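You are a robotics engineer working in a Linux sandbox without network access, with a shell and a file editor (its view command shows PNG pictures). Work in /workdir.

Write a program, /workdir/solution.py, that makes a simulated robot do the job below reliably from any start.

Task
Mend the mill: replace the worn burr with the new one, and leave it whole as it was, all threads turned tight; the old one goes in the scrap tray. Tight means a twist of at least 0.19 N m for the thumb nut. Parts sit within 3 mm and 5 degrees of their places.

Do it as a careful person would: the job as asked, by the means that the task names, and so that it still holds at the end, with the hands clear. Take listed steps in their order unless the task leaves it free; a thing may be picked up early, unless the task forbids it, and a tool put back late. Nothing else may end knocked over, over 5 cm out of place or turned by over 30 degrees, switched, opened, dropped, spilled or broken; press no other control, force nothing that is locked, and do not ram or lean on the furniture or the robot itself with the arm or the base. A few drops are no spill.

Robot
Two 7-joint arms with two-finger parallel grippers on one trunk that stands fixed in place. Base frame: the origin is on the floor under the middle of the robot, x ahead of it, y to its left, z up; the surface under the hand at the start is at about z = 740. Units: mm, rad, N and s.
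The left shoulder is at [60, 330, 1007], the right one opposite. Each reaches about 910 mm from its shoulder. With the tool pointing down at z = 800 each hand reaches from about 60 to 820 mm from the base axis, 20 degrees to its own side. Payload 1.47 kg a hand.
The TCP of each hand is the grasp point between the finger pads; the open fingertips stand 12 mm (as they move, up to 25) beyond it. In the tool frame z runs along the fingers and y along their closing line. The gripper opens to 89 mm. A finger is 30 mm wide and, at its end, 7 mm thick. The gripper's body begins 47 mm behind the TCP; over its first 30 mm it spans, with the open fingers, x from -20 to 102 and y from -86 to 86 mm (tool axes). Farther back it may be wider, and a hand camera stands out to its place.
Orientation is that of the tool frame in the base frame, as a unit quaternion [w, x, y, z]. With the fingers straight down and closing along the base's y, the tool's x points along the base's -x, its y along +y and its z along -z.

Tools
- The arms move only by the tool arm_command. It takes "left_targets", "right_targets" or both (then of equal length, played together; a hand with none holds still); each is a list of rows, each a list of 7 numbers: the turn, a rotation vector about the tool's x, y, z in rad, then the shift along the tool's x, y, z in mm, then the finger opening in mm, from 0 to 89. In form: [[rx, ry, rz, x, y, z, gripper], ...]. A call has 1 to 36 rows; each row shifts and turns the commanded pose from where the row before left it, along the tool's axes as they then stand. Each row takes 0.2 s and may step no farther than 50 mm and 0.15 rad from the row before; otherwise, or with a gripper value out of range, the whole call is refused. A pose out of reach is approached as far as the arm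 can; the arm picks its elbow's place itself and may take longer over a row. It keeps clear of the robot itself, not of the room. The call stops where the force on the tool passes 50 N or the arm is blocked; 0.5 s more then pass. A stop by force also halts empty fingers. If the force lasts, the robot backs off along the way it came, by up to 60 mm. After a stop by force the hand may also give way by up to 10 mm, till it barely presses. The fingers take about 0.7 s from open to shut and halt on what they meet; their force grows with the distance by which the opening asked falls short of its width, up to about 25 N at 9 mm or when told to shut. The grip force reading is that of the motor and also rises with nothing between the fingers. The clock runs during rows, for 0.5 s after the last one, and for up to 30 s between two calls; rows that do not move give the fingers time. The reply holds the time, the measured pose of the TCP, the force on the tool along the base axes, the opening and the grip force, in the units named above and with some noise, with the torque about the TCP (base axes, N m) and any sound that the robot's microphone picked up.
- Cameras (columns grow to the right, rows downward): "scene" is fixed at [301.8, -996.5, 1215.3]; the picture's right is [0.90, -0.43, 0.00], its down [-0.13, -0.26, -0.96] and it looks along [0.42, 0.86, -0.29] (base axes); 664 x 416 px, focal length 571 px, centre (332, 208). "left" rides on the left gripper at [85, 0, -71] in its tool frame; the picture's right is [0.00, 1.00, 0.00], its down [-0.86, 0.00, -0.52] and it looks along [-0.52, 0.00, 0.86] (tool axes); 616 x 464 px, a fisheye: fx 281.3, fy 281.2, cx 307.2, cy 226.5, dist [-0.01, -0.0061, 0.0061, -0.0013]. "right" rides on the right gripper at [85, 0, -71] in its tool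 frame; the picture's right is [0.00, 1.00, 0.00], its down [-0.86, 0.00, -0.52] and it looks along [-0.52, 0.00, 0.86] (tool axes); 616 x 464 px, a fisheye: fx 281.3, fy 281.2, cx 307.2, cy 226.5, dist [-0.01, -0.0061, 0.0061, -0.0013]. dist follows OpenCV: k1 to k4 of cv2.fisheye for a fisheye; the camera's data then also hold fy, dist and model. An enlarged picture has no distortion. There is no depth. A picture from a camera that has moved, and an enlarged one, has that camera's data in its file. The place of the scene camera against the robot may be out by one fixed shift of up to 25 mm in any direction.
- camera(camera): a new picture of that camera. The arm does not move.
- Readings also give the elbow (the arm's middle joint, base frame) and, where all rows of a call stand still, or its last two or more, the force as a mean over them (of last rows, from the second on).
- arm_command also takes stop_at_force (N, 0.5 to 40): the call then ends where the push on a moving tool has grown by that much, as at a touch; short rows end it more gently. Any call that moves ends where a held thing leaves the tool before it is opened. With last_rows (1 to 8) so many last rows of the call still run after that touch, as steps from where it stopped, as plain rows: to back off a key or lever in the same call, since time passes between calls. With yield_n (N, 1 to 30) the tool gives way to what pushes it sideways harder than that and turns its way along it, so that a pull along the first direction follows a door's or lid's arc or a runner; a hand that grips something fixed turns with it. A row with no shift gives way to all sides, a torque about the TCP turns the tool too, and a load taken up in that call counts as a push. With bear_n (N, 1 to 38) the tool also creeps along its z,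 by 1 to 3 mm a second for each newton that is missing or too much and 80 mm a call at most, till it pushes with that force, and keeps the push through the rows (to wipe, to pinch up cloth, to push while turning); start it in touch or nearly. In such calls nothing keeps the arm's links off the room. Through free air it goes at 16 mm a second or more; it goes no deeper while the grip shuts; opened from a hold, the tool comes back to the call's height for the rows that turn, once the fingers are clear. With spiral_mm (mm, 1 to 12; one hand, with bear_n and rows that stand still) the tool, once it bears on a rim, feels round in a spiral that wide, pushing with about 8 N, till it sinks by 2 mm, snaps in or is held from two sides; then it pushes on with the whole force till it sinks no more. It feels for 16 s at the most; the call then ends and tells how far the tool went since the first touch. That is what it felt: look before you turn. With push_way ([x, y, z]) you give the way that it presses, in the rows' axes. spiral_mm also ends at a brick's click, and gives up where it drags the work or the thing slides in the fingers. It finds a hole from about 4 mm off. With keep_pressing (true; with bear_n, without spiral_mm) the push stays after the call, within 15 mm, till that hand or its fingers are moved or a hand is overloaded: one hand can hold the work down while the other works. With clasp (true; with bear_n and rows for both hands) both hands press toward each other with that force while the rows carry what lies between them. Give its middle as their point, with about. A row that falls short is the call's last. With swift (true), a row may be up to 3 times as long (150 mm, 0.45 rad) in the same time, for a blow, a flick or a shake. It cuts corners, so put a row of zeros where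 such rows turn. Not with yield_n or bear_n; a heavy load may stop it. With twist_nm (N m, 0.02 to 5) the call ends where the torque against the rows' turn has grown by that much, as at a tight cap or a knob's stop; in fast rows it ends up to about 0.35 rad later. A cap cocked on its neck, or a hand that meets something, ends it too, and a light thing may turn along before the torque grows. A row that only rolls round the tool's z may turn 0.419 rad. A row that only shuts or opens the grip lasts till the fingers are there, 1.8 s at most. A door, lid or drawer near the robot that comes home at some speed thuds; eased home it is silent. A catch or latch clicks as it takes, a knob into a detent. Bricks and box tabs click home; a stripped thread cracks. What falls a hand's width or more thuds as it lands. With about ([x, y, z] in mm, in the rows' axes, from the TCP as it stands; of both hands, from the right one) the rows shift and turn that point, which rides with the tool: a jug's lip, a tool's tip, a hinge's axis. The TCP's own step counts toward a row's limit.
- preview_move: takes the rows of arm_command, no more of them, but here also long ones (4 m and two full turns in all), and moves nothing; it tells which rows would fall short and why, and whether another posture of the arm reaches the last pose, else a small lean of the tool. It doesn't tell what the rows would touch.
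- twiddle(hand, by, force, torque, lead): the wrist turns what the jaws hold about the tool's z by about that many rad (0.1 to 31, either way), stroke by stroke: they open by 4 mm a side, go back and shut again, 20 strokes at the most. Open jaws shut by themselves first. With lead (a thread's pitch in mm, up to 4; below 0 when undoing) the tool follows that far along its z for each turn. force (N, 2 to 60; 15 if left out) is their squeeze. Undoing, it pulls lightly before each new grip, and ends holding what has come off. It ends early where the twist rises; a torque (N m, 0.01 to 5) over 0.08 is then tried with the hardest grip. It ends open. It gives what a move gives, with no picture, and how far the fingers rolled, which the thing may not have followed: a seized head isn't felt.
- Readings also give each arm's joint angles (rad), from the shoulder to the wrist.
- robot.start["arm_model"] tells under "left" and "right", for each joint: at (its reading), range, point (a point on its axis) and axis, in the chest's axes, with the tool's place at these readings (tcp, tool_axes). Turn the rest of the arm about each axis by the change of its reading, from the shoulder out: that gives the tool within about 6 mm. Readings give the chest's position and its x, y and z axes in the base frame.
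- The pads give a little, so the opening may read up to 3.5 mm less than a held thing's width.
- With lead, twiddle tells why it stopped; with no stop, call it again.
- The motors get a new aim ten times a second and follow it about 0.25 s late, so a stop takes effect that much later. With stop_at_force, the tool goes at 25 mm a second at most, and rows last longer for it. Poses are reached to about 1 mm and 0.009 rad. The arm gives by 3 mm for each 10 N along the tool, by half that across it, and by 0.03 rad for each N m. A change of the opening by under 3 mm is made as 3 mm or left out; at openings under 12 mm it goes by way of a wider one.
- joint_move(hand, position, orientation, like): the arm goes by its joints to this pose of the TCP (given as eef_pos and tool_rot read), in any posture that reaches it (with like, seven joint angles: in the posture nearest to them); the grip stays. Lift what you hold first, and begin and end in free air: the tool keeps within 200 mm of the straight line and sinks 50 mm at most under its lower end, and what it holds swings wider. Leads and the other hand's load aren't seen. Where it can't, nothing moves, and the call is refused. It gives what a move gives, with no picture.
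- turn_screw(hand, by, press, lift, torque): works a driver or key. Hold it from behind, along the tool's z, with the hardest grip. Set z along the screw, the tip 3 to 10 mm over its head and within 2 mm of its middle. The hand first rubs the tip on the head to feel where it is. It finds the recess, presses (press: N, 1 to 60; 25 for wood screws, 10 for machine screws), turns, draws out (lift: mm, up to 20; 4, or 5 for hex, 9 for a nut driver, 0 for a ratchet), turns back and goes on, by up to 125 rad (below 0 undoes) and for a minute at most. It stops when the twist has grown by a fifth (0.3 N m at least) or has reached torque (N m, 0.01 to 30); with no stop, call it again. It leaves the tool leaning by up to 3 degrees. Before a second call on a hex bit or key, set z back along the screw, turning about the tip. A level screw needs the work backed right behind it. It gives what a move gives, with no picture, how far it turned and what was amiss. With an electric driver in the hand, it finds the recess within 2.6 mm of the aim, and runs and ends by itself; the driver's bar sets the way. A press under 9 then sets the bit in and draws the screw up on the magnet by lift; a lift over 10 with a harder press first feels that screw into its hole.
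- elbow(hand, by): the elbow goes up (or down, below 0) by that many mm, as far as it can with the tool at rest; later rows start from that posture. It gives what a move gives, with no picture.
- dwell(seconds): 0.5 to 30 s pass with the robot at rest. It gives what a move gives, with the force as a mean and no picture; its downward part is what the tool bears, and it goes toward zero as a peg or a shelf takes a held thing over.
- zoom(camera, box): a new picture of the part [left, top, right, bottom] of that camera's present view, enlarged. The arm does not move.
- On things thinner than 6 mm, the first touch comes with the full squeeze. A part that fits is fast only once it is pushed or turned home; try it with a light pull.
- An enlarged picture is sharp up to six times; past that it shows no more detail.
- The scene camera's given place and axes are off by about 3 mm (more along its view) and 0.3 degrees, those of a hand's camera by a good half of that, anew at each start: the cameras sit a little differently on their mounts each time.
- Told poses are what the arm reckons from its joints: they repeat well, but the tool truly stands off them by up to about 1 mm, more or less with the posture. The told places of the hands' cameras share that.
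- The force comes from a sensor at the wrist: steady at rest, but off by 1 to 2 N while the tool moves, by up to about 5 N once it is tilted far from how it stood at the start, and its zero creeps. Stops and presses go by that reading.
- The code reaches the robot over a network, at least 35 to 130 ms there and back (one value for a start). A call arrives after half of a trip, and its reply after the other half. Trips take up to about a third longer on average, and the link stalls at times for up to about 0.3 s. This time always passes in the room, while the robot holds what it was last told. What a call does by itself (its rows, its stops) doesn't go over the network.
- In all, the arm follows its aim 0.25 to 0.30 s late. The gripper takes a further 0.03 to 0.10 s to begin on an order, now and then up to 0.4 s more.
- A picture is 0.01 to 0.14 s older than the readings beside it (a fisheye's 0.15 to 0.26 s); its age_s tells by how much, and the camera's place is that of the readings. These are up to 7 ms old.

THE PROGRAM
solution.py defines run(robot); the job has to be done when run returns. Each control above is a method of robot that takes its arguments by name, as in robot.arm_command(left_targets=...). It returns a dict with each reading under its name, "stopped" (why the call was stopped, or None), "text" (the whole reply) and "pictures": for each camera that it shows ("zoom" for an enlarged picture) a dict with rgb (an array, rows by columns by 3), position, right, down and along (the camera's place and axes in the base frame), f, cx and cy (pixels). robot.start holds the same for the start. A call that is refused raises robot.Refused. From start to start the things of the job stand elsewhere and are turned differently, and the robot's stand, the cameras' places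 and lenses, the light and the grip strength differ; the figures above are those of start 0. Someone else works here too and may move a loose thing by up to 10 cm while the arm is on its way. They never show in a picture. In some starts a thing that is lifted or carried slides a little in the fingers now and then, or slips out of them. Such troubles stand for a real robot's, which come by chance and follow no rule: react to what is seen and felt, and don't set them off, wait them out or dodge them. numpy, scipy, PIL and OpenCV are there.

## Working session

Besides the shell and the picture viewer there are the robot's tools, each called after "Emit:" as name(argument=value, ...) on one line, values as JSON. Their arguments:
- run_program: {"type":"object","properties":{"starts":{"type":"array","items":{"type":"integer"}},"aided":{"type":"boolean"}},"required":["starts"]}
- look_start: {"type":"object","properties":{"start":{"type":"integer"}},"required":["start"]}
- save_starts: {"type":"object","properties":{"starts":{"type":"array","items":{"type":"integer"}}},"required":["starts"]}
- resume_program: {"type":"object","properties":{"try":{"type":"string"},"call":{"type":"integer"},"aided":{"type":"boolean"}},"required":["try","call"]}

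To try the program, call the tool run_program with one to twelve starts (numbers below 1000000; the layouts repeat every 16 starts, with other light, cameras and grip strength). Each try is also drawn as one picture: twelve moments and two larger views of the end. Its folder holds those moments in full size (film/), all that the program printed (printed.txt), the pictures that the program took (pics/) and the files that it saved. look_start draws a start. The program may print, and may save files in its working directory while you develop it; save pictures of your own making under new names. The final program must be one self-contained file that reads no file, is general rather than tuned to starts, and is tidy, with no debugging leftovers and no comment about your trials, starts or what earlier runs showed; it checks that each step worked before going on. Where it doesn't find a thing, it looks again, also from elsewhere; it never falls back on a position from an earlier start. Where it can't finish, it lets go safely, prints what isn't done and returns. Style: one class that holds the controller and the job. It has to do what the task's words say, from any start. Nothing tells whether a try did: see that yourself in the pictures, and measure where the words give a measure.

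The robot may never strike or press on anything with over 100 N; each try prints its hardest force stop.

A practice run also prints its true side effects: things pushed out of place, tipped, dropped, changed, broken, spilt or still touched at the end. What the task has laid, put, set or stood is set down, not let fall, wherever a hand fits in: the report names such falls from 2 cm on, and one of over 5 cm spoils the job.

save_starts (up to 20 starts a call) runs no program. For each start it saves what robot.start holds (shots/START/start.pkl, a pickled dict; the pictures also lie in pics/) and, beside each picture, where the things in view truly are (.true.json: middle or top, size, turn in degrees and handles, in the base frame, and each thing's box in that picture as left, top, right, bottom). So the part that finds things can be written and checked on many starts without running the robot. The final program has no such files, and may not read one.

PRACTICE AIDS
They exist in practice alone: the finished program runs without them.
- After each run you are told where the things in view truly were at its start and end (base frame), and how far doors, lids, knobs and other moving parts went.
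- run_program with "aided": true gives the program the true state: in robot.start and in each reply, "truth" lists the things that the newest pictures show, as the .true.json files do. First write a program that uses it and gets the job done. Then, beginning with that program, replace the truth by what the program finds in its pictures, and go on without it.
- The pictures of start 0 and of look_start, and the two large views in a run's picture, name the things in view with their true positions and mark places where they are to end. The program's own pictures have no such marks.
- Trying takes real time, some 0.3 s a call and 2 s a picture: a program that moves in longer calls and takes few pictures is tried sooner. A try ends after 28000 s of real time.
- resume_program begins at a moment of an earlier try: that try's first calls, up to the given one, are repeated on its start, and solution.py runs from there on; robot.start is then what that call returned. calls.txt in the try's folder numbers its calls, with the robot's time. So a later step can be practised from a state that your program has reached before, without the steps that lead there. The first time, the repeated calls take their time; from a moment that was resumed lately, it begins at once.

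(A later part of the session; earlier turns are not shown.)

```bash
cd /workdir && ls && wc -l src/*.py solution.py && cat mk.sh && cat src/head.py
```

```text
dev
log.txt
mk.sh
mki.sh
pics
runs
shots
show.py
solution.py
src
src_v1
start0
   530 src/head.py
   652 src/job.py
  1268 solution.py
  2450 total
#!/bin/bash
cd /workdir
if [ "$1" = final ]; then cat src/head.py src/job.py > solution.py; else cat src/head.py src/job.py dev/hook.py > solution.py; fi
python -c "import solution" && wc -l solution.py
"""Mends a hand mill: takes it apart, swaps the worn burr for the new one and builds it up again.

Poses are 4 x 4 matrices in the base frame (mm, rad). A part's pose lies at the middle of its foot, with z
along its bore. Parts are found, on the table and in the fingers, by fitting their edges to the hand cameras'
pictures. A LookupError means that a part is not where it should be, and the step is tried again;
a RuntimeError ends the job.
"""
from dataclasses import dataclass
from itertools import product

import cv2
import numpy as np
from scipy.optimize import least_squares
from scipy.spatial.transform import Rotation

TABLE = 740.0
ABOVE_MILL = TABLE + 183
LOOKOUT = TABLE + 300
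GRID = np.dstack([*np.mgrid[150:1050:5, -750:750:5], np.full((180, 300), TABLE)])
SIDE = {'left': 1, 'right': -1}
FINGERTIP = 25                  # how far the fingers end beyond the TCP
STROKE = 2.0                    # the wrist's roll to either side in turning the nut
LEANS = np.radians([-20, 62])   # how far the hand can lean, toward its camera's side, close over the table
PITCH = 1.0                     # of the nut's thread
THREAD_START = 6.0              # the height over its seat at which the nut meets the thread
STACK = ('worn burr', 'hopper', 'crank', 'thumb nut')

# Colours as log(R/G) and log(G/B) against the table's, each with its tolerance.
BARE = (0.0, 0.0, 0.11, 0.15)
BRASS = (0.24, 0.88, 0.22, 0.40)
BROWN = (0.31, 0.12, 0.16, 0.22)
STEEL = (-0.04, -0.07, 0.16, 0.25)
RED = (0.68, -0.08, 0.27, 0.20)


@dataclass
class Part:
    """The shape and look of a thing, and how it is held."""
    colour: tuple
    posts: list                 # upright cylinders that enclose it: x, radius, height
    patch: list = ()            # points that show the colour
    rings: list = ()            # round edges seen from above: radius, height, half arc (below 0: far side), lobes
    lines: list = ()            # straight edges
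    brim: tuple = (0, 0)        # radius and height of a top that hides the edges under it
    bodies: list = ()           # its round bodies: x, and the corners (radius, height) of a cut, anticlockwise
    spin: float = 0.0           # how far it can turn about its bore before it looks the same
    seat: float = 0.0           # the height of its foot on the mill
    play: tuple = (0.5, 0.5, 8, 0, 0)       # how far it may shift and tilt there
    slack: tuple = (9, 1.5, 9, 0, 0.35)     # how far it may shift and tilt in the fingers
    pinch: tuple = (0, 0, 0)    # where the pads meet it
    depth: float = 0.0          # how far beyond the TCP that is
    roll: float = 0.0           # the hand's sideways lean
    heading: float = np.pi / 2  # the hand's usual yaw, toward its own side
    leans: tuple = (0,)         # the forward leans of the hand that the hold allows, in degrees
    gap: float = 48             # the opening that leaves it in view
    width: tuple = (20, 28)     # the opening in a good hold
    rests: list = ()            # the turns in which it can lie after a fall, in degrees
    handle: tuple = (0, 0, 0)   # where the pads meet it then

    @property
    def snug(self):
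        """The opening in which the fingers go round it."""
        return self.width[1] + 11

    @property
    def extent(self):
        return max(x + radius for x, radius, _ in self.posts)


def cross(radius, height):
    return [(radius, 0, height), (-radius, 0, height), (0, radius, height), (0, -radius, height)]


BURR = dict(
    posts=[(0, 24, 46)], patch=[*cross(8, 46), (0, 0, 12)],
    rings=[(5.35, 46, 180), (10.15, 46, 180), (11, 45, 90), (23.6, 1.5, 85)],
    bodies=[(0, [(5.35, 0), (22.5, 0), (23.6, 1.5), (12.5, 30), (11, 30), (11, 45.5), (5.35, 46)])],
    seat=65, play=(0.5, 0.5, 1, 0, 0), pinch=(0, 0, 39), depth=21, leans=(0, 10, 20, 30), gap=52, width=(17, 26),
    rests=[(0, 107, 0)], handle=(0, 0, 45))
ARM = dict(
    colour=BROWN, posts=[(0, 12, 14), (43, 20, 6), (86, 12, 38)], patch=[(86, 0, 14), (86, 0, 20), (86, 0, 26)],
    spin=np.pi, seat=143, pinch=(0, 0, 8))
ARM_EDGES = [((20, 7, 5.5), (72, 7, 5.5)), ((20, -7, 5.5), (72, -7, 5.5))]
PARTS = {
    'mill': Part(
        colour=BRASS, posts=[(0, 85, 10), (0, 62, 76), (0, 5, 169)], patch=cross(30, 119), pinch=(0, 0, 140),
        rings=[(46, 129, 180), (44.5, 129, 180), (44.5, 125.3, -70), (3.35, 174, 180), (12.2, 174, -100)]),
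    'scrap tray': Part(colour=RED, posts=[(0, 85, 25)]),
    'thumb nut': Part(
        colour=BRASS, posts=[(0, 13, 17)], patch=cross(8, 15),
        rings=[(3.35, 17, 180), (12.12, 17, 180, 0.35), (12.6, 5.7, 70, 0.35)],
        bodies=[(0, [(3.35, 0), (8, 0), (8, 5), (12.7, 5.3), (12.7, 17), (3.35, 17)])],
        spin=0.3, seat=157, play=(0.5, 0.5, 12, 0, 0), pinch=(0, 0, 11), depth=16,
        rests=[(0, 47, 0), (0, 90, 0), (0, 180, 0)], handle=(0, 0, 11)),
    'crank': Part(
        rings=[(4.9, 14, 125), (11.8, 14, 180), (11.8, 0.1, 70)], lines=[*ARM_EDGES, ((3.3, -2.8, 14), (3.3, 2.8, 14))],
        bodies=[(0, [(4.9, 0), (11.8, 0), (11.8, 14), (4.9, 14)]),
                (86, [(0, 6), (7, 6), (7.5, 13), (12, 24), (12, 33), (10.5, 36.5), (7, 38), (0, 38)])],
        play=(1.2, 1.2, 14, 0, 0.1), depth=18.5, rests=[(82, 0, 0), (-82, 0, 0)], handle=(86, 0, 27), **ARM),
    'crank arm': Part(lines=ARM_EDGES, play=(0, 0, 0, 0, 0), **ARM),
    'hopper': Part(
        colour=BRASS, posts=[(0, 46, 60)], patch=cross(30, 50), brim=(45.5, 60),
        rings=[(46, 60, 180), (44.5, 60, 180), (44.5, 56.3, -80), (46, 56, 60), (37, 8, 60), (37, 12, 90),
               (28, 14, 60)],
        bodies=[(0, [(25, 0), (29, 0), (29, 8), (37, 8), (37, 12), (28, 14), (46, 56), (46, 60), (44.5, 60)])],
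        seat=69, play=(8, 8, 0, 0, 0), slack=(8, 8, 8, 0.2, 0.2), pinch=(0, 43, 58), depth=3,
        roll=np.radians(38), heading=np.radians(170), gap=26, width=(4, 13), rests=[(79, 0, 0)], handle=(0, 0, 30)),
    'worn burr': Part(colour=BROWN, **BURR),
    'new burr': Part(colour=STEEL, **BURR),
}


# Poses

inverse = np.linalg.inv
norm = np.linalg.norm


def frame(position=(0, 0, 0), turn=(0, 0, 0)):
    pose = np.eye(4)
    pose[:3, :3] = Rotation.from_rotvec(turn).as_matrix()
    pose[:3, 3] = position
    return pose


DOWN = frame(turn=(0, np.pi, 0))
BACK = frame((0, 0, -55))


def standing(xy, z, yaw=0.0):
    return frame((xy[0], xy[1], z), (0, 0, yaw))


def raised(pose, by):
    return frame((0, 0, by)) @ pose


def at_height(pose, z):
    return raised(pose, z - pose[2, 3])


def carried(pose, points):
    return np.asarray(points, float) @ pose[:3, :3].T + pose[:3, 3]


def apart(pose, other):
    return norm((pose - other)[:2, 3])


def turn_of(pose):
    return Rotation.from_matrix(pose[:3, :3]).as_rotvec()


def yaw_of(pose):
    return np.arctan2(-pose[0, 1], pose[1, 1])


def lean_of(tool):
    """How far the fingers lean from straight down toward the camera's side."""
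    return np.arctan2(tool[2, 0], -tool[2, 2])


def wrapped(angle):
    return (angle + np.pi) % (2 * np.pi) - np.pi


def tipped(place):
    return place[2, 2] < 0.94


def lying(place):
    return abs(place[2, 2]) < 0.94


def on_mill(place):
    return place[2, 3] > TABLE + 45


# Shapes

def circle(radius, height, angle):
    return np.stack(np.broadcast_arrays(radius * np.cos(angle), radius * np.sin(angle), height), -1)


def line(start, end):
    """Points along a line, each with a close neighbour: shape (2, n, 3)."""
    run = np.subtract(end, start)
    shares = np.linspace(0, 1, int(4 + norm(run) / 4)) + [[0], [0.002]]
    return start + shares[..., None] * run


def skin(part):
    """Points all over a part."""
    angle = np.radians(np.arange(0, 360, 45))
    return np.vstack([circle(*corner, angle) + (x, 0, 0) for x, cut in part.bodies for corner in cut]
                     + [line(*ends)[0, ::4] for ends in part.lines])


def inside(part, points):
    """Which points lie within the round bodies of a part."""
    within = np.zeros(points.shape[:-1], bool)
    for x, cut in part.bodies:
        radius, z = np.hypot(points[..., 0] - x, points[..., 1]), points[..., 2]
        for (r0, z0), (r1, z1) in zip(cut, cut[1:] + cut[:1]):
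            within ^= ((z0 > z) != (z1 > z)) & (radius + 0.1 < r0 + (r1 - r0) * (z - z0) / (z1 - z0 or 1))
    return within


def resting(part, place, floor=TABLE):
    return raised(place, floor - carried(place, skin(part))[:, 2].min())


def resting_poses(part, xy):
    """The poses, in steps of 30 degrees, in which a part may have come to rest with its handle over a point."""
    for rest in [(0, 0, 0), *part.rests]:
        turned = frame(turn=np.radians(rest)) @ frame(np.negative(part.handle))
        for yaw in range(0, 360, 30 if lying(turned) or part.lines else 360):
            yield resting(part, standing(xy, 0, np.radians(yaw)) @ turned)


def level_axes(part, place):
    """Level axes at the point where a part is taken; a lying part's bore lies over their x."""
    *xy, z = carried(place, part.handle if tipped(place) else (0, 0, part.pinch[2]))
    return standing(xy, z, np.arctan2(place[1, 2], place[0, 2]) if lying(place) else yaw_of(place))


def hand_shape(opening):
    """Balls (x, y, z, radius) in the tool frame that stand for the fingers, the gripper's body and the wrist."""
    tips = [(x, side * (opening / 2 + 4), 20, 5) for x in (-10, 0, 10) for side in (-1, 1)]
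    knuckles = [(0, side * (opening / 2 + 18), -30, 18) for side in (-1, 1)]
    body = [(x, y, z, 20) for z in (-67, -120, -180) for x in range(14 + z // 4, 100, 28) for y in (-50, -17, 17, 50)]
    return np.array(tips + knuckles + body + [(0, 0, -250, 55)], float)


def part_shape(part):
    return np.pad(skin(part), ((0, 0), (0, 1)))


def placed(pose, balls):
    return np.column_stack([carried(pose, balls[:, :3]), balls[:, 3]])


def distances(balls, posts):
    """How far each ball lies beside, and how far above, each post (x, y, top, radius)."""
    beside = norm(balls[:, None, :2] - posts[:, :2], axis=-1) - balls[:, 3:] - posts[:, 3]
    return beside, balls[:, 2:3] - balls[:, 3:] - posts[:, 2]


def room(pose, balls, posts):
    return np.maximum(*distances(placed(pose, balls), posts)).min(initial=np.inf)


# Pictures

def camera_frame(picture):
    axes = Rotation.from_matrix(np.column_stack([picture['right'], picture['down'], picture['along']]))
    return frame(picture['position'], axes.as_rotvec())


def project(view, points):
    """The pixels at which a view shows these points."""
    x, y, z = np.moveaxis((points - view['pose'][:3, 3]) @ view['pose'][:3, :3], -1, 0)
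    if view.get('model') == 'fisheye':
        radius = np.hypot(x, y)
        angle = np.arctan2(radius, z)
        scale = angle * np.polyval([*view['dist'][::-1], 1], angle ** 2) / np.maximum(radius, 1e-9)
    else:
        scale = 1 / np.maximum(z, 1e-3)
    return np.stack([view['cx'] + view['f'] * x * scale, view['cy'] + view.get('fy', view['f']) * y * scale], -1)


def sample(image, pixels):
    return cv2.remap(image, pixels.astype(np.float32), None, cv2.INTER_LINEAR)


def tints(rgb):
    level = np.log(cv2.GaussianBlur(rgb, (0, 0), 1.2).astype(np.float32) + 6)
    return level[..., :2] - level[..., 1:]


def likeness(view, colour):
    """For each pixel, from 0 to 1, how well it has this colour."""
    off = (tints(view['rgb']) - view['table'] - colour[:2]) / colour[2:]
    return np.exp(-(off ** 2).sum(-1) ** 2).astype(np.float32)


def edge_field(view, blur):
    """The colour gradient as a doubled-angle vector with its strength, so that light and dark sides count alike."""
    image = cv2.GaussianBlur(np.log(view['rgb'].astype(np.float32) + 25), (0, 0), blur)
    gx, gy = cv2.Sobel(image, -1, 1, 0) * blur / 8, cv2.Sobel(image, -1, 0, 1) * blur / 8
    return np.dstack([(gx * gx - gy * gy).sum(2), (2 * gx * gy).sum(2), (gx * gx + gy * gy).sum(2)])


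def across(field, normals):
    """The part of sampled edge strength that lies across these normals."""
    nx, ny = normals[..., 0], normals[..., 1]
    return field[..., 0] * (nx * nx - ny * ny) + field[..., 1] * 2 * nx * ny


def bare_cells(view):
    """The cells of the table's grid that a view shows bare."""
    pixels = project(view, GRID)
    plain = sample(edge_field(view, 1.2), pixels)[..., 2] < 0.03 ** 2
    lit = sample(view['rgb'], pixels).max(-1) > 60
    return cv2.medianBlur(np.uint8(plain & lit & (sample(likeness(view, BARE), pixels) > 0.5)), 5)


def small_things(view, colour, once_bare):
    """The places of small things of this colour that lie where the table was once seen bare."""
    ground, eye = bare_cells(view), view['pose'][:3, 3]
    coloured = (sample(likeness(view, colour), project(view, GRID)) > 0.3) & once_bare & (1 - ground)
    count, labels = cv2.connectedComponents(cv2.morphologyEx(coloured, cv2.MORPH_CLOSE, np.ones((3, 3), np.uint8)))
    for blob in (np.uint8(labels == label) for label in range(1, count)):
        inner, outer = (cv2.dilate(blob, np.ones((size, size), np.uint8)) for size in (7, 13))
        if 8 < blob.sum() < 400 and ground[outer > inner].mean() > 0.4:
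            shadow = GRID[blob > 0].mean(0)
            yield shadow + (eye - shadow) * 12 / (eye[2] - TABLE)


def top_edges(part, eye):
    """The round edges of an upright part that show from a point in its frame."""
    for radius, height, half, *lobe in part.rings:
        count = int(np.clip(np.sqrt(radius) * abs(half) / 18, 10, 48)) * (1 + len(lobe))
        angle = np.arctan2(eye[1], eye[0]) + np.pi * (half < 0) + np.radians(half) * np.linspace(-1, 1, count + 1)
        angle = (angle[1:] + angle[:-1]) / 2 + [[0], [0.01]]
        yield circle(radius + sum(lobe) * np.cos(18 * angle), height, angle)


def side_edges(part, eye):
    """The sharp corners and the silhouette of a part's round bodies, from any point in its frame."""
    for x, cut in part.bodies:
        cut, toward, distance = np.array(cut, float), np.arctan2(eye[1], eye[0] - x), np.hypot(eye[1], eye[0] - x)
        runs = np.roll(cut, -1, 0) - cut
        normals = runs[:, ::-1] * [1, -1] / norm(runs, axis=1, keepdims=True)
        outward, needed = normals[:, 0] * distance, (normals * (cut - (0, eye[2]))).sum(1)
        for i, (radius, height) in enumerate(cut):
            angle = np.linspace(-np.pi, np.pi, int(8 * np.sqrt(radius)), endpoint=False)
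            before, after = (outward[face] * np.cos(angle) > needed[face] for face in (i - 1, i))
            shown = (before != after) | before & (normals[i - 1] @ normals[i] < 0.6)
            yield circle(radius, height, toward + angle[shown] + [[0], [0.01]]) + (x, 0, 0)
            if abs(needed[i]) < outward[i] and runs[i, 1] > 3:
                for angle in toward + np.arccos(needed[i] / outward[i]) * np.array([-1, 1]):
                    yield line(*(circle(*cut[i] + share * runs[i], angle) + (x, 0, 0) for share in (0.15, 0.85)))


def outline(part, pose, view):
    """Points on those edges of a part that the view can show, each with a close neighbour: shape (2, n, 3)."""
    eye = carried(inverse(pose), view['pose'][:3, 3])
    from_above = not tipped(pose) and eye[2] > np.hypot(*eye[:2]) / 2
    edges = top_edges if from_above else side_edges
    pairs = np.concatenate([*edges(part, eye), *(line(*ends) for ends in part.lines)], 1)
    points, rays = pairs[0], np.linspace(pairs[0], eye, 200)[1:]
    x, y, z = np.moveaxis(carried(inverse(view['tool']) @ pose, rays), -1, 0)
    y = abs(y) - view['opening'] / 2 - 1.5
    hidden = ((abs(x) < 13) & (z < 25) & (y > 0) & (y < 8 + (25 - z) / 2)).any(0)
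    if from_above:
        radius, top = part.brim
        crossing = points + (eye - points) * (top - points[:, 2:]) / (eye[2] - points[:, 2:])
        hidden |= (points[:, 2] < top - 3.8) & (norm(crossing[:, :2], axis=1) < radius)
    else:
        hidden |= inside(part, rays).any(0)
    return pairs[:, ~hidden] if (~hidden).sum() > 20 else pairs


def shifted(points, axes, moves):
    """Points given in some axes, in the base frame after each small move (shift and turn) in those axes."""
    turns = Rotation.from_rotvec(moves[:, 3:]).as_matrix().transpose(0, 2, 1)
    return carried(axes, points[..., None, :, :] @ turns + moves[:, None, :3])


def traced(view, pairs):
    """Pixels and picture normals of pairs of neighbouring edge points."""
    pixels, beside = project(view, pairs)
    normals = (beside - pixels)[..., ::-1] * [1, -1]
    return pixels, normals / (norm(normals, axis=-1, keepdims=True) + 1e-12)


def nearest_edges(field, pixels, normals, reach):
    """The strongest edge within reach of each pixel along its normal, and a weight for how clear it is."""
    steps = np.linspace(-reach, reach, 21)
    found = sample(field, pixels[:, None] + steps[:, None] * normals[:, None])
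    strength = np.sqrt(np.maximum(0, across(found, normals[:, None])))
    before, here, after = strength[:, :-2], strength[:, 1:-1], strength[:, 2:]
    peaks = here * (here > before) * (here >= after)
    best = np.arange(len(pixels)), (peaks * np.exp(-(steps[1:-1] / reach) ** 2)).argmax(1)
    bend = np.minimum(before[best] - 2 * here[best] + after[best], -1e-9)
    offset = steps[1:-1][best[1]] + reach / 10 * np.clip((before[best] - after[best]) / (2 * bend), -0.5, 0.5)
    return pixels + offset[:, None] * normals, peaks[best] ** 2 / (found[:, 1:-1, 2][best] + 0.02 ** 2)


def fit_part(view, part, pose, span, axes=None):
    """Searches round a pose, by the span of three shifts and three turns in level axes, for the best fit of a part.

    Gives that pose and its score: the share of the part's edges that show there, less if the colour is wrong.
    """
    span, axes = np.array(span, float), level_axes(part, pose) if axes is None else axes
    pairs, patch = (carried(inverse(axes) @ pose, points) for points in (outline(part, pose, view), part.patch))
    colour, random = likeness(view, part.colour), np.random.default_rng(0)
    scale = view['f'] / norm((axes - view['pose'])[:3, 3])
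    fields = {blur: edge_field(view, max(0.9, blur * scale)) for blur in (1.4, 0.8, 0.4, 0.2)}
    probes = np.vstack([np.zeros(6), np.eye(6) * 1e-3])

    def score(moves, blur, every=1):
        pixels, normals = traced(view, shifted(pairs[:, ::every], axes, moves))
        found = sample(fields[blur], pixels)
        tint = sample(colour, project(view, shifted(patch, axes, moves))).mean(1)
        return (across(found, normals) / (found[..., 2] + 0.025 ** 2)).mean(1) - np.maximum(0, 0.35 - tint)

    def settled(move, first):
        for blur, reach in ((0.8, 2.5), (0.4, 1.6), (0.4, 1.0), (0.2, 0.7), (0.2, 0.5), (0.2, 0.5))[first:]:
            pixels, normals = traced(view, shifted(pairs, axes, move + probes))
            found, weight = nearest_edges(fields[blur], pixels[0], normals[0], max(2.0, reach * scale))
            miss = ((pixels - found) * normals[0]).sum(-1)
            weight = weight / np.hypot(1, miss[0] / max(1.0, blur * scale))
            slopes = (miss[1:] - miss[0]).T * 1e3 * span * weight[:, None]
            step = np.linalg.solve(slopes.T @ slopes + 4 * np.eye(6), slopes.T @ (miss[0] * weight))
            move = np.clip(move - span * step, -span, span)
        return move

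    moves = random.uniform(-1, 1, (int(6000 + 1.5 * span[0] * span[1]), 6)) * span
    scores = np.concatenate([score(some, 1.4, 2) for some in np.array_split(moves, len(moves) // 3000)])
    close = moves[:4000] * random.uniform(0, 1, (4000, 1)) ** np.array([1, 1, 1, 1, 1, 0])
    seeds = [np.zeros(6), *close[np.argsort(-score(close, 0.4, 2))[:3]]]
    moves = np.repeat(moves[np.argsort(-scores)[:100]], 40, 0)
    moves = np.clip(moves + random.normal(size=moves.shape) * [1, 1, 1, 0.025, 0.025, 0.025], -span, span)
    moves[::2, 5] = random.uniform(-1, 1, len(moves) // 2) * span[5]
    moves = moves[np.argsort(-score(moves, 0.8, 2))]
    while len(moves) and len(seeds) < 22:
        seeds.append(moves[0])
        moves = moves[norm((moves - moves[0]) * [1, 1, 1, 30, 30, 30], axis=1) > 1.5]
    moves = np.array([settled(seed, first) for seed in seeds for first in (0, 3)])
    scores = (score(moves, 0.2) + score(moves, 0.4)) / 2
    move = moves[scores.argmax()]
    return axes @ frame(move[:3], move[3:]) @ inverse(axes) @ pose, scores.max()


def fit_at_rest(view, part, pose, span):
    """Fits a part that rests on the mill, or on the table within span of a pose."""
    play = part.play if on_mill(pose) else (span, span, 0, 0, 0.1 * lying(pose))
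    return fit_part(view, part, pose, (*play, 0.27 if tipped(pose) else part.spin))


def best(fits):
    return max(fits, key=lambda fit: fit[1])


# Arms

def grip_on(part, lean=0.0):
    """The tool's pose in the frame of an upright part."""
    return frame(part.pinch) @ DOWN @ frame(turn=(part.roll, lean, 0)) @ frame((0, 0, -part.depth))


def grips(part, place):
    """Tool poses that take a part. A tipped one is taken by its upper wall, or else across its bore."""
    axes = level_axes(part, place)
    x, y, z = axes[:3, 3]
    two_ways = lying(place) or part.lines
    headings = yaw_of(axes) + np.array([0, np.pi]) if two_ways else np.radians(np.arange(0, 360, 10))
    if not tipped(place):
        for heading, lean in product(headings, np.radians(part.leans)):
            yield standing((x, y), place[2, 3], heading) @ grip_on(part, lean)
    elif part.roll:
        for turn in np.linspace(-0.6, 0.6, 5):
            yield place @ frame(turn=(0, 0, turn)) @ grip_on(part)
    else:
        for heading, lean in product(headings, np.radians([-20, -10, 0, 15, 30])):
            back = FINGERTIP + (TABLE + 2 + 15 * abs(np.sin(lean)) - z) / np.cos(lean)
            yield standing((x, y), z, heading) @ DOWN @ frame(turn=(0, lean, 0)) @ frame((0, 0, -back))


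def overlean(hold):
    """How much farther than it can the hand would have to lean to stand its load upright."""
    return lean_of(hold) - np.clip(lean_of(hold), *LEANS)


def steps_along(way):
    return [inverse(here) @ there for here, there in zip(way, way[1:])]


def from_shoulder(hand, pose):
    return pose[:3, 3] - (60, SIDE[hand] * 330, 1007)


def bearing(hand, pose):
    x, y, _ = from_shoulder(hand, pose)
    return np.arctan2(y, x)


def heading_of(tool):
    return yaw_of(tool @ DOWN)


def twist_of(hand, tool):
    """How far the hand is rolled from the middle of its wrist's range."""
    return wrapped(heading_of(tool) - bearing(hand, tool) - np.pi)


def overreach(hand, tool):
    """By how much the arm is too short for a pose; below 0 it reaches."""
    offset, along = from_shoulder(hand, tool), tool[:3, 2]
    outward = np.cross((offset[1], -offset[0], 0), along)
    return norm(offset - 247 * along - 76 * outward / norm(outward)) - 638


def strain(hand, tool):
    """A cost for a pose that is too far, too near, across the trunk or at the end of the wrist's roll."""
    return (10 * max(0, overreach(hand, tool)) + 3 * max(0, 300 - norm(from_shoulder(hand, tool)[:2]))
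            + 1500 * max(0, -SIDE[hand] * bearing(hand, tool) - 1.05)
            + 200 * max(0, abs(twist_of(hand, tool)) - 2) + 2000 * max(0, abs(twist_of(hand, tool)) - 2.4))


def within_reach(hand, tool, stretch=0):
    """The pose, drawn toward the shoulder as far as the arm needs."""
    while (excess := overreach(hand, tool) - stretch) > 0:
        tool = frame(from_shoulder(hand, tool) * (-1, -1, 0) * (excess + 0.1) / 1500) @ tool
    return tool


def straight_way(hand, start, end, step):
    """Poses from start to end, rolling the way round that the wrist allows, and bent only to keep within reach."""
    swing = bearing(hand, end) + twist_of(hand, end) - bearing(hand, start) - twist_of(hand, start)
    lean = turn_of(inverse(start) @ frame(turn=(0, 0, -swing)) @ end)
    count = int(max(norm((end - start)[:3, 3]) / step, (abs(swing) + norm(lean)) / 0.145)) + 1
    poses = [start]
    for share in np.linspace(0, 1, count + 1)[1:]:
        pose = frame(turn=(0, 0, swing * share)) @ start @ frame(turn=lean * share)
        pose[:3, 3] = (start + share * (end - start))[:3, 3]
        poses.append(within_reach(hand, pose, 5))
    return poses
```

```bash
cd /workdir && sed -n 1,480p src/job.py
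```

```text
class MillMender:
    """Controls both arms and does the job. The right hand works on the mill, the left one serves the scrap tray."""

    def __init__(self, robot):
        self.robot, self.reply, self.rested = robot, robot.start, False
        self.aim = {hand: self.pose(hand) for hand in SIDE}
        self.opening = dict.fromkeys(SIDE, 89.0)
        self.mount = {hand: inverse(self.aim[hand]) @ camera_frame(robot.start['pictures'][hand]) for hand in SIDE}
        self.lens = dict.fromkeys(SIDE, np.eye(4))
        self.table_tint = {}
        self.bare = np.zeros(GRID.shape[:2], bool)
        self.at = {}            # the pose of each known thing
        self.hand = 'right'     # the hand at work
        self.load = None        # the name of what it holds
        self.hold = None        # its pose in the load's frame
        self.upset = False      # whether the part in question may have fallen
        self.missed = []        # the grips that did not get to it

    # Moving

    def call(self, control, **arguments):
        self.reply = getattr(self.robot, control)(**arguments)
        self.rested = control == 'dwell'

    def pose(self, hand=None):
        hand = hand or self.hand
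        turn = Rotation.from_quat(np.roll(self.reply[hand + '_tool_rot'], -1))
        return frame(self.reply[hand + '_eef_pos'], turn.as_rotvec())

    def targets(self, hand, steps):
        return {hand + '_targets': [np.round([*turn_of(step), *step[:3, 3], self.opening[hand]], 6).tolist()
                                    for step in steps]}

    def reaches(self, hand, tool):
        """Asks the robot whether a hand can come to a pose from above."""
        *way, above = straight_way(hand, self.aim[hand], at_height(tool, max(ABOVE_MILL, tool[2, 3])), 30)
        preview = self.robot.preview_move(**self.targets(hand, steps_along([*way[::3], above, tool])))
        return 'fall short' not in preview['text']

    def follow(self, steps, **options):
        """Moves the hand by steps given in its own axes; tells whether it got through them unstopped."""
        hand = self.hand
        for first in range(0, len(steps), 36):
            self.call('arm_command', **self.targets(hand, steps[first:first + 36]), **options)
            if self.reply['stopped'] or 'out of reach' in self.reply['text'] or 'bear_n' in options:
                self.aim[hand] = self.pose()
                return False
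        for step in steps:
            self.aim[hand] = self.aim[hand] @ step
        return True

    def move(self, target, step=30, **options):
        way = straight_way(self.hand, self.aim[self.hand], target, step)
        free = self.follow(steps_along(way), **options)
        if self.reply['stopped'] and 'stop_at_force' in options:
            reached = self.pose()
            self.aim[self.hand] = min(straight_way(self.hand, way[0], target, 0.3),
                                      key=lambda pose: norm((pose - reached)[:3, 3]))
        return free

    def grip(self, opening):
        self.opening[self.hand] = opening
        self.follow([np.eye(4)])

    def roll(self, angle, opening, sink=0.0, **options):
        """Sets the opening, sinks a little and rolls round the tool's axis, clockwise for an angle above 0."""
        count = int(abs(angle) / 0.41) + 1
        self.opening[self.hand] = opening
        return self.follow([np.eye(4), frame((0, 0, sink))] + [frame(turn=(0, 0, angle / count))] * count, **options)

    def trim(self):
        """Draws the reckoned aim part of the way to the reading, which scatters round the true one."""
        off = inverse(self.aim[self.hand]) @ self.pose()
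        share = 0.4 if norm(off[:3, 3]) < 3 else 1
        self.aim[self.hand] = self.aim[self.hand] @ frame(off[:3, 3] * share, turn_of(off) * share)

    def travel(self, target, opening=None):
        """Goes up as far as the things on the way demand, across, and down to the target."""
        self.trim()
        hand, start, posts = self.hand, self.aim[self.hand], self.posts()
        opening = self.opening[hand] if opening is None else opening
        balls = hand_shape(max(opening, self.reply[hand + '_opening']))
        if self.load:
            balls = np.vstack([balls, placed(inverse(self.hold), part_shape(PARTS[self.load]))])
        height = TABLE
        for pose in straight_way(hand, start, target, 15):
            beside, above = distances(placed(pose, balls), np.vstack([posts, (0, 0, TABLE + 10, np.inf)]))
            height = max(height, pose[2, 3] + 12 - above[beside < 25].min())
        legs = [(at_height(target, max(height, target[2, 3])), {})]
        if start[2, 3] < height - 1:
            legs.insert(0, (at_height(start, height), {}))
        if target[2, 3] < height:
            legs.append((target, dict(step=5, stop_at_force=8)))
        for pose, options in legs:
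            if not self.move(pose, **options):
                self.check_load()
                raise LookupError(f'the {hand} hand was stopped on its way')
            self.trim()
        off = inverse(target) @ self.pose()
        if norm(off[:3, 3]) > 6 or norm(turn_of(off)) > 0.08:
            raise LookupError(f'the {hand} hand fell short of its aim')
        if opening != self.opening[hand]:
            self.grip(opening)
        self.check_load()

    def home(self):
        return standing((520, SIDE[self.hand] * 400), LOOKOUT + 20, SIDE[self.hand] * np.pi / 2) @ DOWN

    def unfold(self):
        """Takes the hand home by its joints, elbow up and wrist in the middle of its range."""
        hand, home = self.hand, self.home()
        if self.pose()[2, 3] < LOOKOUT:
            self.move(at_height(self.aim[hand], LOOKOUT + 20))
        like = [-SIDE[hand] * bearing(hand, home), 0.3, 0, 1.5, 0, 1.2, SIDE[hand] * twist_of(hand, home)]
        orientation = np.roll(Rotation.from_matrix(home[:3, :3]).as_quat(), 1)
        for _ in range(2):
            try:
                self.call('joint_move', hand=hand, position=home[:3, 3].tolist(), orientation=orientation.tolist(),
                          like=[float(angle) for angle in like])
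                break
            except self.robot.Refused:
                self.move(home)
                self.call('elbow', hand=hand, by=300)
        self.aim[hand] = self.pose()

    def use(self, hand):
        """Sends the hand at work home before the other one takes over, and unfolds an arm that has wound up."""
        if hand != self.hand:
            self.travel(self.home())
            self.hand = hand
        joints = self.reply[hand + '_joint angles']
        if abs(joints[2]) > 1.2 or joints[3] < 0.42 or joints[5] < 0:
            self.unfold()

    # Seeing

    def look(self, centre=None, size=0.0):
        """A view from the hand's camera: the whole of it, or enlarged to this size (mm) round a point."""
        hand = self.hand
        if not self.rested:
            self.call('dwell', seconds=0.5)
        if centre is None:
            picture = self.robot.camera(camera=hand)['pictures'][hand]
        else:
            camera = dict(self.robot.start['pictures'][hand], pose=self.pose() @ self.mount[hand])
            half = np.clip(camera['f'] * size / norm(centre - camera['pose'][:3, 3]), 52, 200)
            middle = np.clip(project(camera, centre), half, np.array(camera['rgb'].shape[1::-1]) - half)
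            box = [int(edge) for edge in (*middle - half, *middle + half)]
            picture = self.robot.zoom(camera=hand, box=box)['pictures']['zoom']
        return dict(picture, pose=camera_frame(picture) @ self.lens[hand], tool=self.pose(),
                    opening=self.reply[hand + '_opening'], table=self.table_tint.get(hand))

    def map_table(self):
        """Gives the whole view and notes where the table shows bare; the first look also gives its colour."""
        view = self.look()
        if view['table'] is None:
            pixels = project(view, GRID[20:-10, 20:-20])
            lit = sample(view['rgb'], pixels).max(-1) > 60
            view['table'] = self.table_tint[self.hand] = np.median(sample(tints(view['rgb']), pixels)[lit], 0)
        self.bare |= cv2.morphologyEx(bare_cells(view), cv2.MORPH_OPEN, np.ones((11, 11), np.uint8)) > 0
        return view

    def posts(self, without=(), strange=False):
        """The known things as posts (x, y, top, radius); with strange, also all else that isn't bare table."""
        known = {name: [(*carried(pose, (x, 0, top)), radius) for x, radius, top in PARTS[name].posts]
                 for name, pose in self.at.items()}
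        posts = [post for name in known if name not in (self.load, *without) for post in known[name]]
        if strange:
            cells = GRID[::4, ::4][~self.bare[::4, ::4]]
            cells = np.column_stack([cells[:, :2], np.full((len(cells), 2), (LOOKOUT, 0))])
            posts += list(cells[distances(cells, np.vstack(list(known.values())))[0].min(1) > 40])
        return np.reshape(posts, (-1, 4))

    def could_lie(self, name, place):
        """Whether a place is in the tray or on the open table, within reach and not taken by another thing."""
        posts, xy = self.posts(without=[name, 'scrap tray']), place[:2, 3]
        taken = (norm(posts[:, :2] - xy, axis=1) < 0.75 * posts[:, 3] + 5) & (posts[:, 2] < TABLE + 80)
        open_table = (self.bare & (norm(GRID[..., :2] - xy, axis=-1) < 50)).sum() > 50
        reached = min(norm(from_shoulder(hand, place)[:2]) for hand in SIDE) < 880
        return reached and not taken.any() and (open_table or self.in_tray(place))

    def find(self, name, guess, span=8, enough=0.45):
        """The pose of a part that rests within span of a guess, or None. One that is upset may lie anyhow."""
        part = PARTS[name]
        anyhow = self.upset and part.rests and not on_mill(guess)
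        view = self.look(level_axes(part, guess)[:3, 3] - (0, 0, part.pinch[2] * 0.3 * (not tipped(guess))),
                         span + part.extent + (30 if anyhow else 5))
        pose, score = fit_at_rest(view, part, guess, span)
        if anyhow:
            others = [fit_at_rest(view, part, other, 30) for other in resting_poses(part, carried(guess, part.handle))]
            pose, score = fit_at_rest(view, part, best([(pose, score), *others])[0], 3)
        if on_mill(guess) or name == 'mill':
            return pose if score > enough - 0.05 * on_mill(guess) else None
        return pose if score > (enough if self.could_lie(name, pose) else 0.75) else None

    def find_tray(self):
        view = self.look()
        red = sample(likeness(view, RED), project(view, GRID + (0, 0, 20))) > 0.5
        count, labels, stats, _ = cv2.connectedComponentsWithStats(np.uint8(red))
        if count < 2:
            return None
        cells = GRID[labels == 1 + stats[1:, cv2.CC_STAT_AREA].argmax()]
        middle, sides, _ = cv2.minAreaRect(np.float32(cells[:, :2]))
        return standing(middle, TABLE + 4) if min(sides) > 50 else None

    def find_around(self, name, guess):
        """The pose of a thing that stands upright within a hand's length of a guess, or None."""
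        if name == 'scrap tray':
            return self.find_tray()
        part = PARTS[name]
        view = self.look(carried(guess, (0, 0, part.pinch[2] * 0.7)), 135 + part.extent)
        pose, score = fit_at_rest(view, part, guess, 130)
        return self.find(name, pose, 8, 0.55) if score > (0.2 if self.upset else 0.35) else None

    def look_over(self, place, hand):
        """Takes this hand, or else the other, high over a place; tells whether one could go there."""
        options = [(one, standing(place[:2, 3], LOOKOUT, SIDE[one] * np.pi / 2) @ DOWN) for one in SIDE]
        for one, tool in sorted(options, key=lambda option: strain(*option) + 1000 * (option[0] != hand)):
            if self.reaches(one, tool := within_reach(one, tool)):
                self.use(one)
                self.travel(tool, 89 if self.upset else None)
                return True
        return False

    def locate(self, name, near, hand):
        """Looks for a thing from above: near a pose, over whatever might be it, and over the whole table."""
        part, yaw = PARTS[name], yaw_of(near)
        tiles = [standing((x, y), TABLE, yaw) for x in (450, 650, 850) for y in range(-500, 501, 200)]
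        guesses = sorted(tiles, key=lambda tile: apart(tile, near) + 300 * (tile[1, 3] * SIDE[hand] < -150))
        guesses, sighted = [standing(near[:2, 3], TABLE, yaw), *guesses], []
        while guesses:
            guess = guesses.pop(0)
            if not self.look_over(guess, hand):
                continue
            view = self.map_table()
            place = self.find_around(name, guess)
            self.upset |= place is None and name in self.at
            spots = [standing(point, TABLE, yaw) for point in small_things(view, part.colour, self.bare)
                     if self.upset and part.rests]
            for spot in sorted(spots, key=lambda spot: -apart(spot, near)):
                if place is not None or not self.could_lie(name, spot):
                    continue
                if apart(spot, guess) < 60:
                    place = self.find(name, spot @ frame(-np.array(part.handle) * (1, 1, 0)), 8, 0.55)
                elif all(apart(spot, other) > 40 for other in sighted):
                    guesses.insert(0, spot)
                    sighted.append(spot)
            if place is not None:
                self.at[name] = place
                return place
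        raise RuntimeError(f'the {name} is nowhere to be seen')

    def measure_mill(self):
        """Views the mill from several sides and solves for its axis and for the true seat of the hand's camera."""
        mill, rough, marks, low = PARTS['mill'], self.at['mill'], [], ABOVE_MILL + 30
        for z, twist in ((LOOKOUT, 1.0), (low, 1.8), (low, 0), (low, -1.8), (LOOKOUT, -1.8)):
            self.move(within_reach(self.hand, self.over_mill(z, twist)))
            view = self.look(carried(rough, mill.pinch), 0.45 * (z - TABLE - 75))
            pose, score = fit_part(view, mill, rough, (8, 8, 8, 0, 0, 0))
            pairs = outline(mill, pose, view)
            pixels, normals = traced(view, carried(pose, pairs))
            found, weight = nearest_edges(edge_field(view, 1.0), pixels, normals, 2.5)
            weight = weight / np.hypot(1, ((pixels - found) * normals).sum(1) / 0.7)
            marks += [(view, pairs[0], found, normals * weight[:, None])] * int(score > 0.5)
        if len(marks) < 4:
            raise RuntimeError('the mill could not be measured')

        def misses(guess):
            lens, place = frame(guess[:3], guess[3:6] / 1000), standing(guess[6:], TABLE, yaw_of(rough))
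            return np.concatenate([guess[:3] / 2, guess[3:6] / 3] + [
                ((project(dict(view, pose=view['pose'] @ lens), carried(place, points)) - found) * normals).sum(1)
                for view, points, found, normals in marks])

        solved = least_squares(misses, [0] * 6 + list(rough[:2, 3])).x
        self.lens[self.hand] = frame(solved[:3], solved[3:6] / 1000)
        self.at['mill'] = standing(solved[6:], TABLE, self.crank_yaw(standing(solved[6:], TABLE)))

    def crank_yaw(self, mill):
        """Where the crank points on the mill."""
        for twist in (1.0, -1.0, 0.0):
            self.travel(within_reach(self.hand, self.over_mill(LOOKOUT, twist)))
            arm = self.find('crank arm', raised(mill, PARTS['crank'].seat))
            if arm is not None:
                return yaw_of(arm)
        raise RuntimeError('the crank is not to be seen on the mill')

    def over_mill(self, z, twist):
        mill = self.at['mill']
        return standing(mill[:2, 3], z, bearing(self.hand, mill) + np.pi + twist) @ DOWN

    def seat(self, name):
        """The pose of a part on the mill. The crank points as the mill's x does; a round part faces the hand."""
        mill, part = self.at['mill'], PARTS[name]
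        return standing(mill[:2, 3], TABLE + part.seat, yaw_of(mill) if part.lines else -part.heading)

    def in_tray(self, place):
        return apart(place, self.at['scrap tray']) < 55

    # Holding

    def load_pose(self):
        return self.pose() @ inverse(self.hold)

    def check_load(self):
        """Raises if the opening shows that the load has left the fingers, and notes where to look for it."""
        name = self.load
        if name and not PARTS[name].width[0] < self.reply[self.hand + '_opening'] < PARTS[name].width[1]:
            place, self.load = self.load_pose(), None
            threaded = apart(place, self.at['mill']) < 10
            self.at[name] = standing(place[:2, 3], self.seat(name)[2, 3] if threaded else TABLE, yaw_of(place))
            raise LookupError(f'the {name} is not in the fingers')

    def inspect_hold(self):
        """Measures how the load sits in the fingers, also if it has swung round; tells whether it showed clearly."""
        part, guess, tool = PARTS[self.load], self.load_pose(), self.pose()
        pads = carried(tool, (0, 0, part.depth))
        axes = standing(pads, pads[2], heading_of(tool))
        view = self.look(carried(guess, skin(part)).mean(0) * 0.5 + pads * 0.5, 25 + min(part.extent, 46))
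        span = (*part.slack, min(part.spin, 0.3))
        pose, score = fit_part(view, part, guess, span, axes)
        if score < 0.55:
            swung = [axes @ frame(turn=(0, swing, 0)) @ inverse(axes) @ guess for swing in np.arange(-1.5, 1.6, 0.3)]
            pose, score = best([(pose, score + 0.05)] + [fit_part(view, part, one, span, axes) for one in swung])
        self.check_load()
        if score > 0.5:
            self.hold = inverse(pose) @ tool
        return score > 0.5

    def facing(self, xy, z, heading):
        """The pose in which the load stands at a point with the hand at this heading."""
        return standing(xy, z, heading - heading_of(self.hold))

    def nearest_to(self, goal):
        """The goal of the load, tilted as little as the hand's lean allows."""
        axes = standing(goal[:2, 3], goal[2, 3], heading_of(goal @ self.hold))
        tilted = axes @ frame(turn=(0, -overlean(self.hold), 0)) @ inverse(axes) @ goal
        return resting(PARTS[self.load], tilted, goal[2, 3])

    def plan_grip(self, name, place, hand):
        """The hand and its pose that take a part with room all round, and with the reach to lift and seat it."""
        part, fingers = PARTS[name], hand_shape(PARTS[name].snug)
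        posts = self.posts(without=list(PARTS) if on_mill(place) else [name], strange=not on_mill(place))
        if name == 'thumb nut' and on_mill(place):
            return hand, standing(place[:2, 3], place[2, 3], heading_of(self.over_mill(0, -STROKE))) @ grip_on(part)

        def cost(option):
            taker, tool = option
            hold, poses = inverse(place) @ tool, [tool]
            if taker == hand == 'right' and not tipped(place):
                yaw = yaw_of(self.seat(name)) if name in ('crank', 'hopper') else -part.heading - heading_of(hold)
                poses += [standing(self.at['mill'][:2, 3], ABOVE_MILL, yaw) @ hold]
            clear = min(room(pose, fingers, posts) for pose in (tool, tool @ BACK))
            return (max(strain(taker, pose) for pose in poses) + 10 * max(0, overreach(taker, raised(tool, 100)))
                    + 2 * max(0, 20 - clear) + 100 * max(0, 4 - clear) + 200 * (taker != hand)
                    + 10 * abs(wrapped(heading_of(tool) - SIDE[taker] * part.heading))
                    + 60 * abs(lean_of(hold)) + 300 * abs(overlean(hold))
                    + 300 * sum(norm((inverse(tool) @ other - np.eye(4)) * (1, 1, 1, 0.02)) < 0.6
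                                for who, other in self.missed if who == taker))

        options = sorted(product([hand] if on_mill(place) else SIDE, grips(part, place)), key=cost)
        return next((option for option in options[:30] if self.reaches(*option)), options[0])

    def take(self, name, hand):
        """Picks a part off the mill or the table, with this hand if it can, and lifts it clear."""
        part, place = PARTS[name], self.at[name]
        taker, tool = self.plan_grip(name, place, hand)
        self.use(taker)
        self.missed.append((taker, tool))
        self.travel(tool @ BACK, part.gap)
        seen = self.find(name, place, 12)
        if seen is None:
            self.at[name] = standing(place[:2, 3], TABLE, yaw_of(place))
            raise LookupError(f'the {name} is not where it was')
        if on_mill(seen) and name != 'hopper':
            seen = standing(self.at['mill'][:2, 3], seen[2, 3] if abs((seen - place)[2, 3]) > 4 else place[2, 3],
                            yaw_of(seen))
        self.missed.pop()
        self.at[name] = seen
        taker, tool = self.plan_grip(name, seen, hand)
        self.use(taker)
        self.missed.append((taker, tool))
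        if norm(turn_of(inverse(tool) @ self.pose())) > 0.3:
            self.travel(tool @ BACK, part.gap)
        self.opening[taker] = part.snug
        if not (self.move(tool @ BACK) and self.move(tool, 5, stop_at_force=6)):
            raise LookupError(f'the fingers touched something on their way to the {name}')
        self.missed.pop()
        if name == 'thumb nut' and on_mill(seen):
            self.unscrew()
        self.grip(0)
        self.load, self.hold = name, inverse(seen) @ tool
        self.check_load()
        self.lift()

    def lift(self):
        """Draws the load straight up, off the spindle or a little off the table."""
        place = self.load_pose()
        rise = ABOVE_MILL - place[2, 3] if apart(place, self.at['mill']) < 10 else 15
        free = self.move(raised(self.aim[self.hand], rise), 5, stop_at_force=25)
        self.check_load()
        if not free:
            raise LookupError(f'the {self.load} did not lift freely')

    def line_up(self, goal, clear):
        """Brings the load this far above its goal and corrects for its seat in the fingers, if that shows."""
        lean = lean_of(self.hold)
        self.travel(raised(self.nearest_to(goal), clear) @ self.hold)
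        shown = self.inspect_hold()
        if abs(wrapped(lean_of(self.hold) - lean)) > 0.4:
            raise LookupError(f'the {self.load} has swung round in the fingers')
        self.move(raised(self.nearest_to(goal), clear) @ self.hold, 10)
        return shown

    def lower(self, goal, force):
        """Lowers the load straight down till it touches; gives the height that is then left to its goal."""
        lowest = (self.nearest_to(goal) @ self.hold)[2, 3]
        self.move(at_height(self.aim[self.hand], lowest - 4), 4, stop_at_force=force)
        self.check_load()
        return self.pose()[2, 3] - lowest

    def release(self, goal):
        """Opens, backs off along the fingers and gives the pose in which the part is then seen."""
        name, self.load = self.load, None
        self.at[name] = goal
        self.grip(PARTS[name].gap)
        self.move(self.aim[self.hand] @ BACK, 12)
        seen = self.find(name, goal)
        if seen is None:
            raise LookupError(f'the {name} is not where it was put')
        self.at[name] = seen
        if tipped(seen):
            raise LookupError(f'the {name} does not stand upright yet')
        return seen

    def set_down(self, goal, clear):
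        self.line_up(goal, clear)
        if self.lower(goal, 3) > 12:
            self.bare &= norm((GRID - goal[:3, 3])[..., :2], axis=-1) > 40
            raise LookupError(f'something is in the way under the {self.load}')
        return self.release(goal)

    def recover(self):
        """Leaves the hand empty and in free air after a step has gone wrong."""
        self.upset = True
        for _ in range(3):
            try:
                self.check_load()
                if self.load:
                    self.lift()
                    self.use(self.hand)
                    self.park()
            except LookupError as trouble:
                print(f'Setting down: {trouble}.')
        if self.load:
            self.move(at_height(self.aim[self.hand], TABLE + 10), 5, stop_at_force=4)
            self.at[self.load], self.load = standing(self.load_pose()[:2, 3], TABLE), None
        if self.opening[self.hand] == 0:
            self.grip(min(89, self.reply[self.hand + '_opening'] + 20))
        if self.pose()[2, 3] < ABOVE_MILL + 30:
            self.move(self.aim[self.hand] @ BACK, 5, stop_at_force=10)

    # The job

    def park(self):
        """Stands the load on a free spot near the mill, which both hands reach if the other one needs it next."""
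        name, hand, part = self.load, self.hand, PARTS[self.load]
        hands = list(SIDE) if name == 'worn burr' or hand == 'left' else [hand]
        posts, fingers, body = self.posts(strange=True), hand_shape(part.gap), part_shape(part)
        leaning = abs(lean_of(self.hold)) > 0.4

        def distance(goal):
            far = [norm(from_shoulder(other, goal)[:2]) for other in hands]
            return apart(goal, self.at['mill']) + 10 * max(0, max(far) - 620) + 10 * max(0, 400 - min(far))

        def cost(goal):
            place = self.nearest_to(goal)
            return (distance(goal) + strain(hand, place @ self.hold)
                    + 10 * max(0, (130 if leaning else 70) - room(place, body, posts))
```

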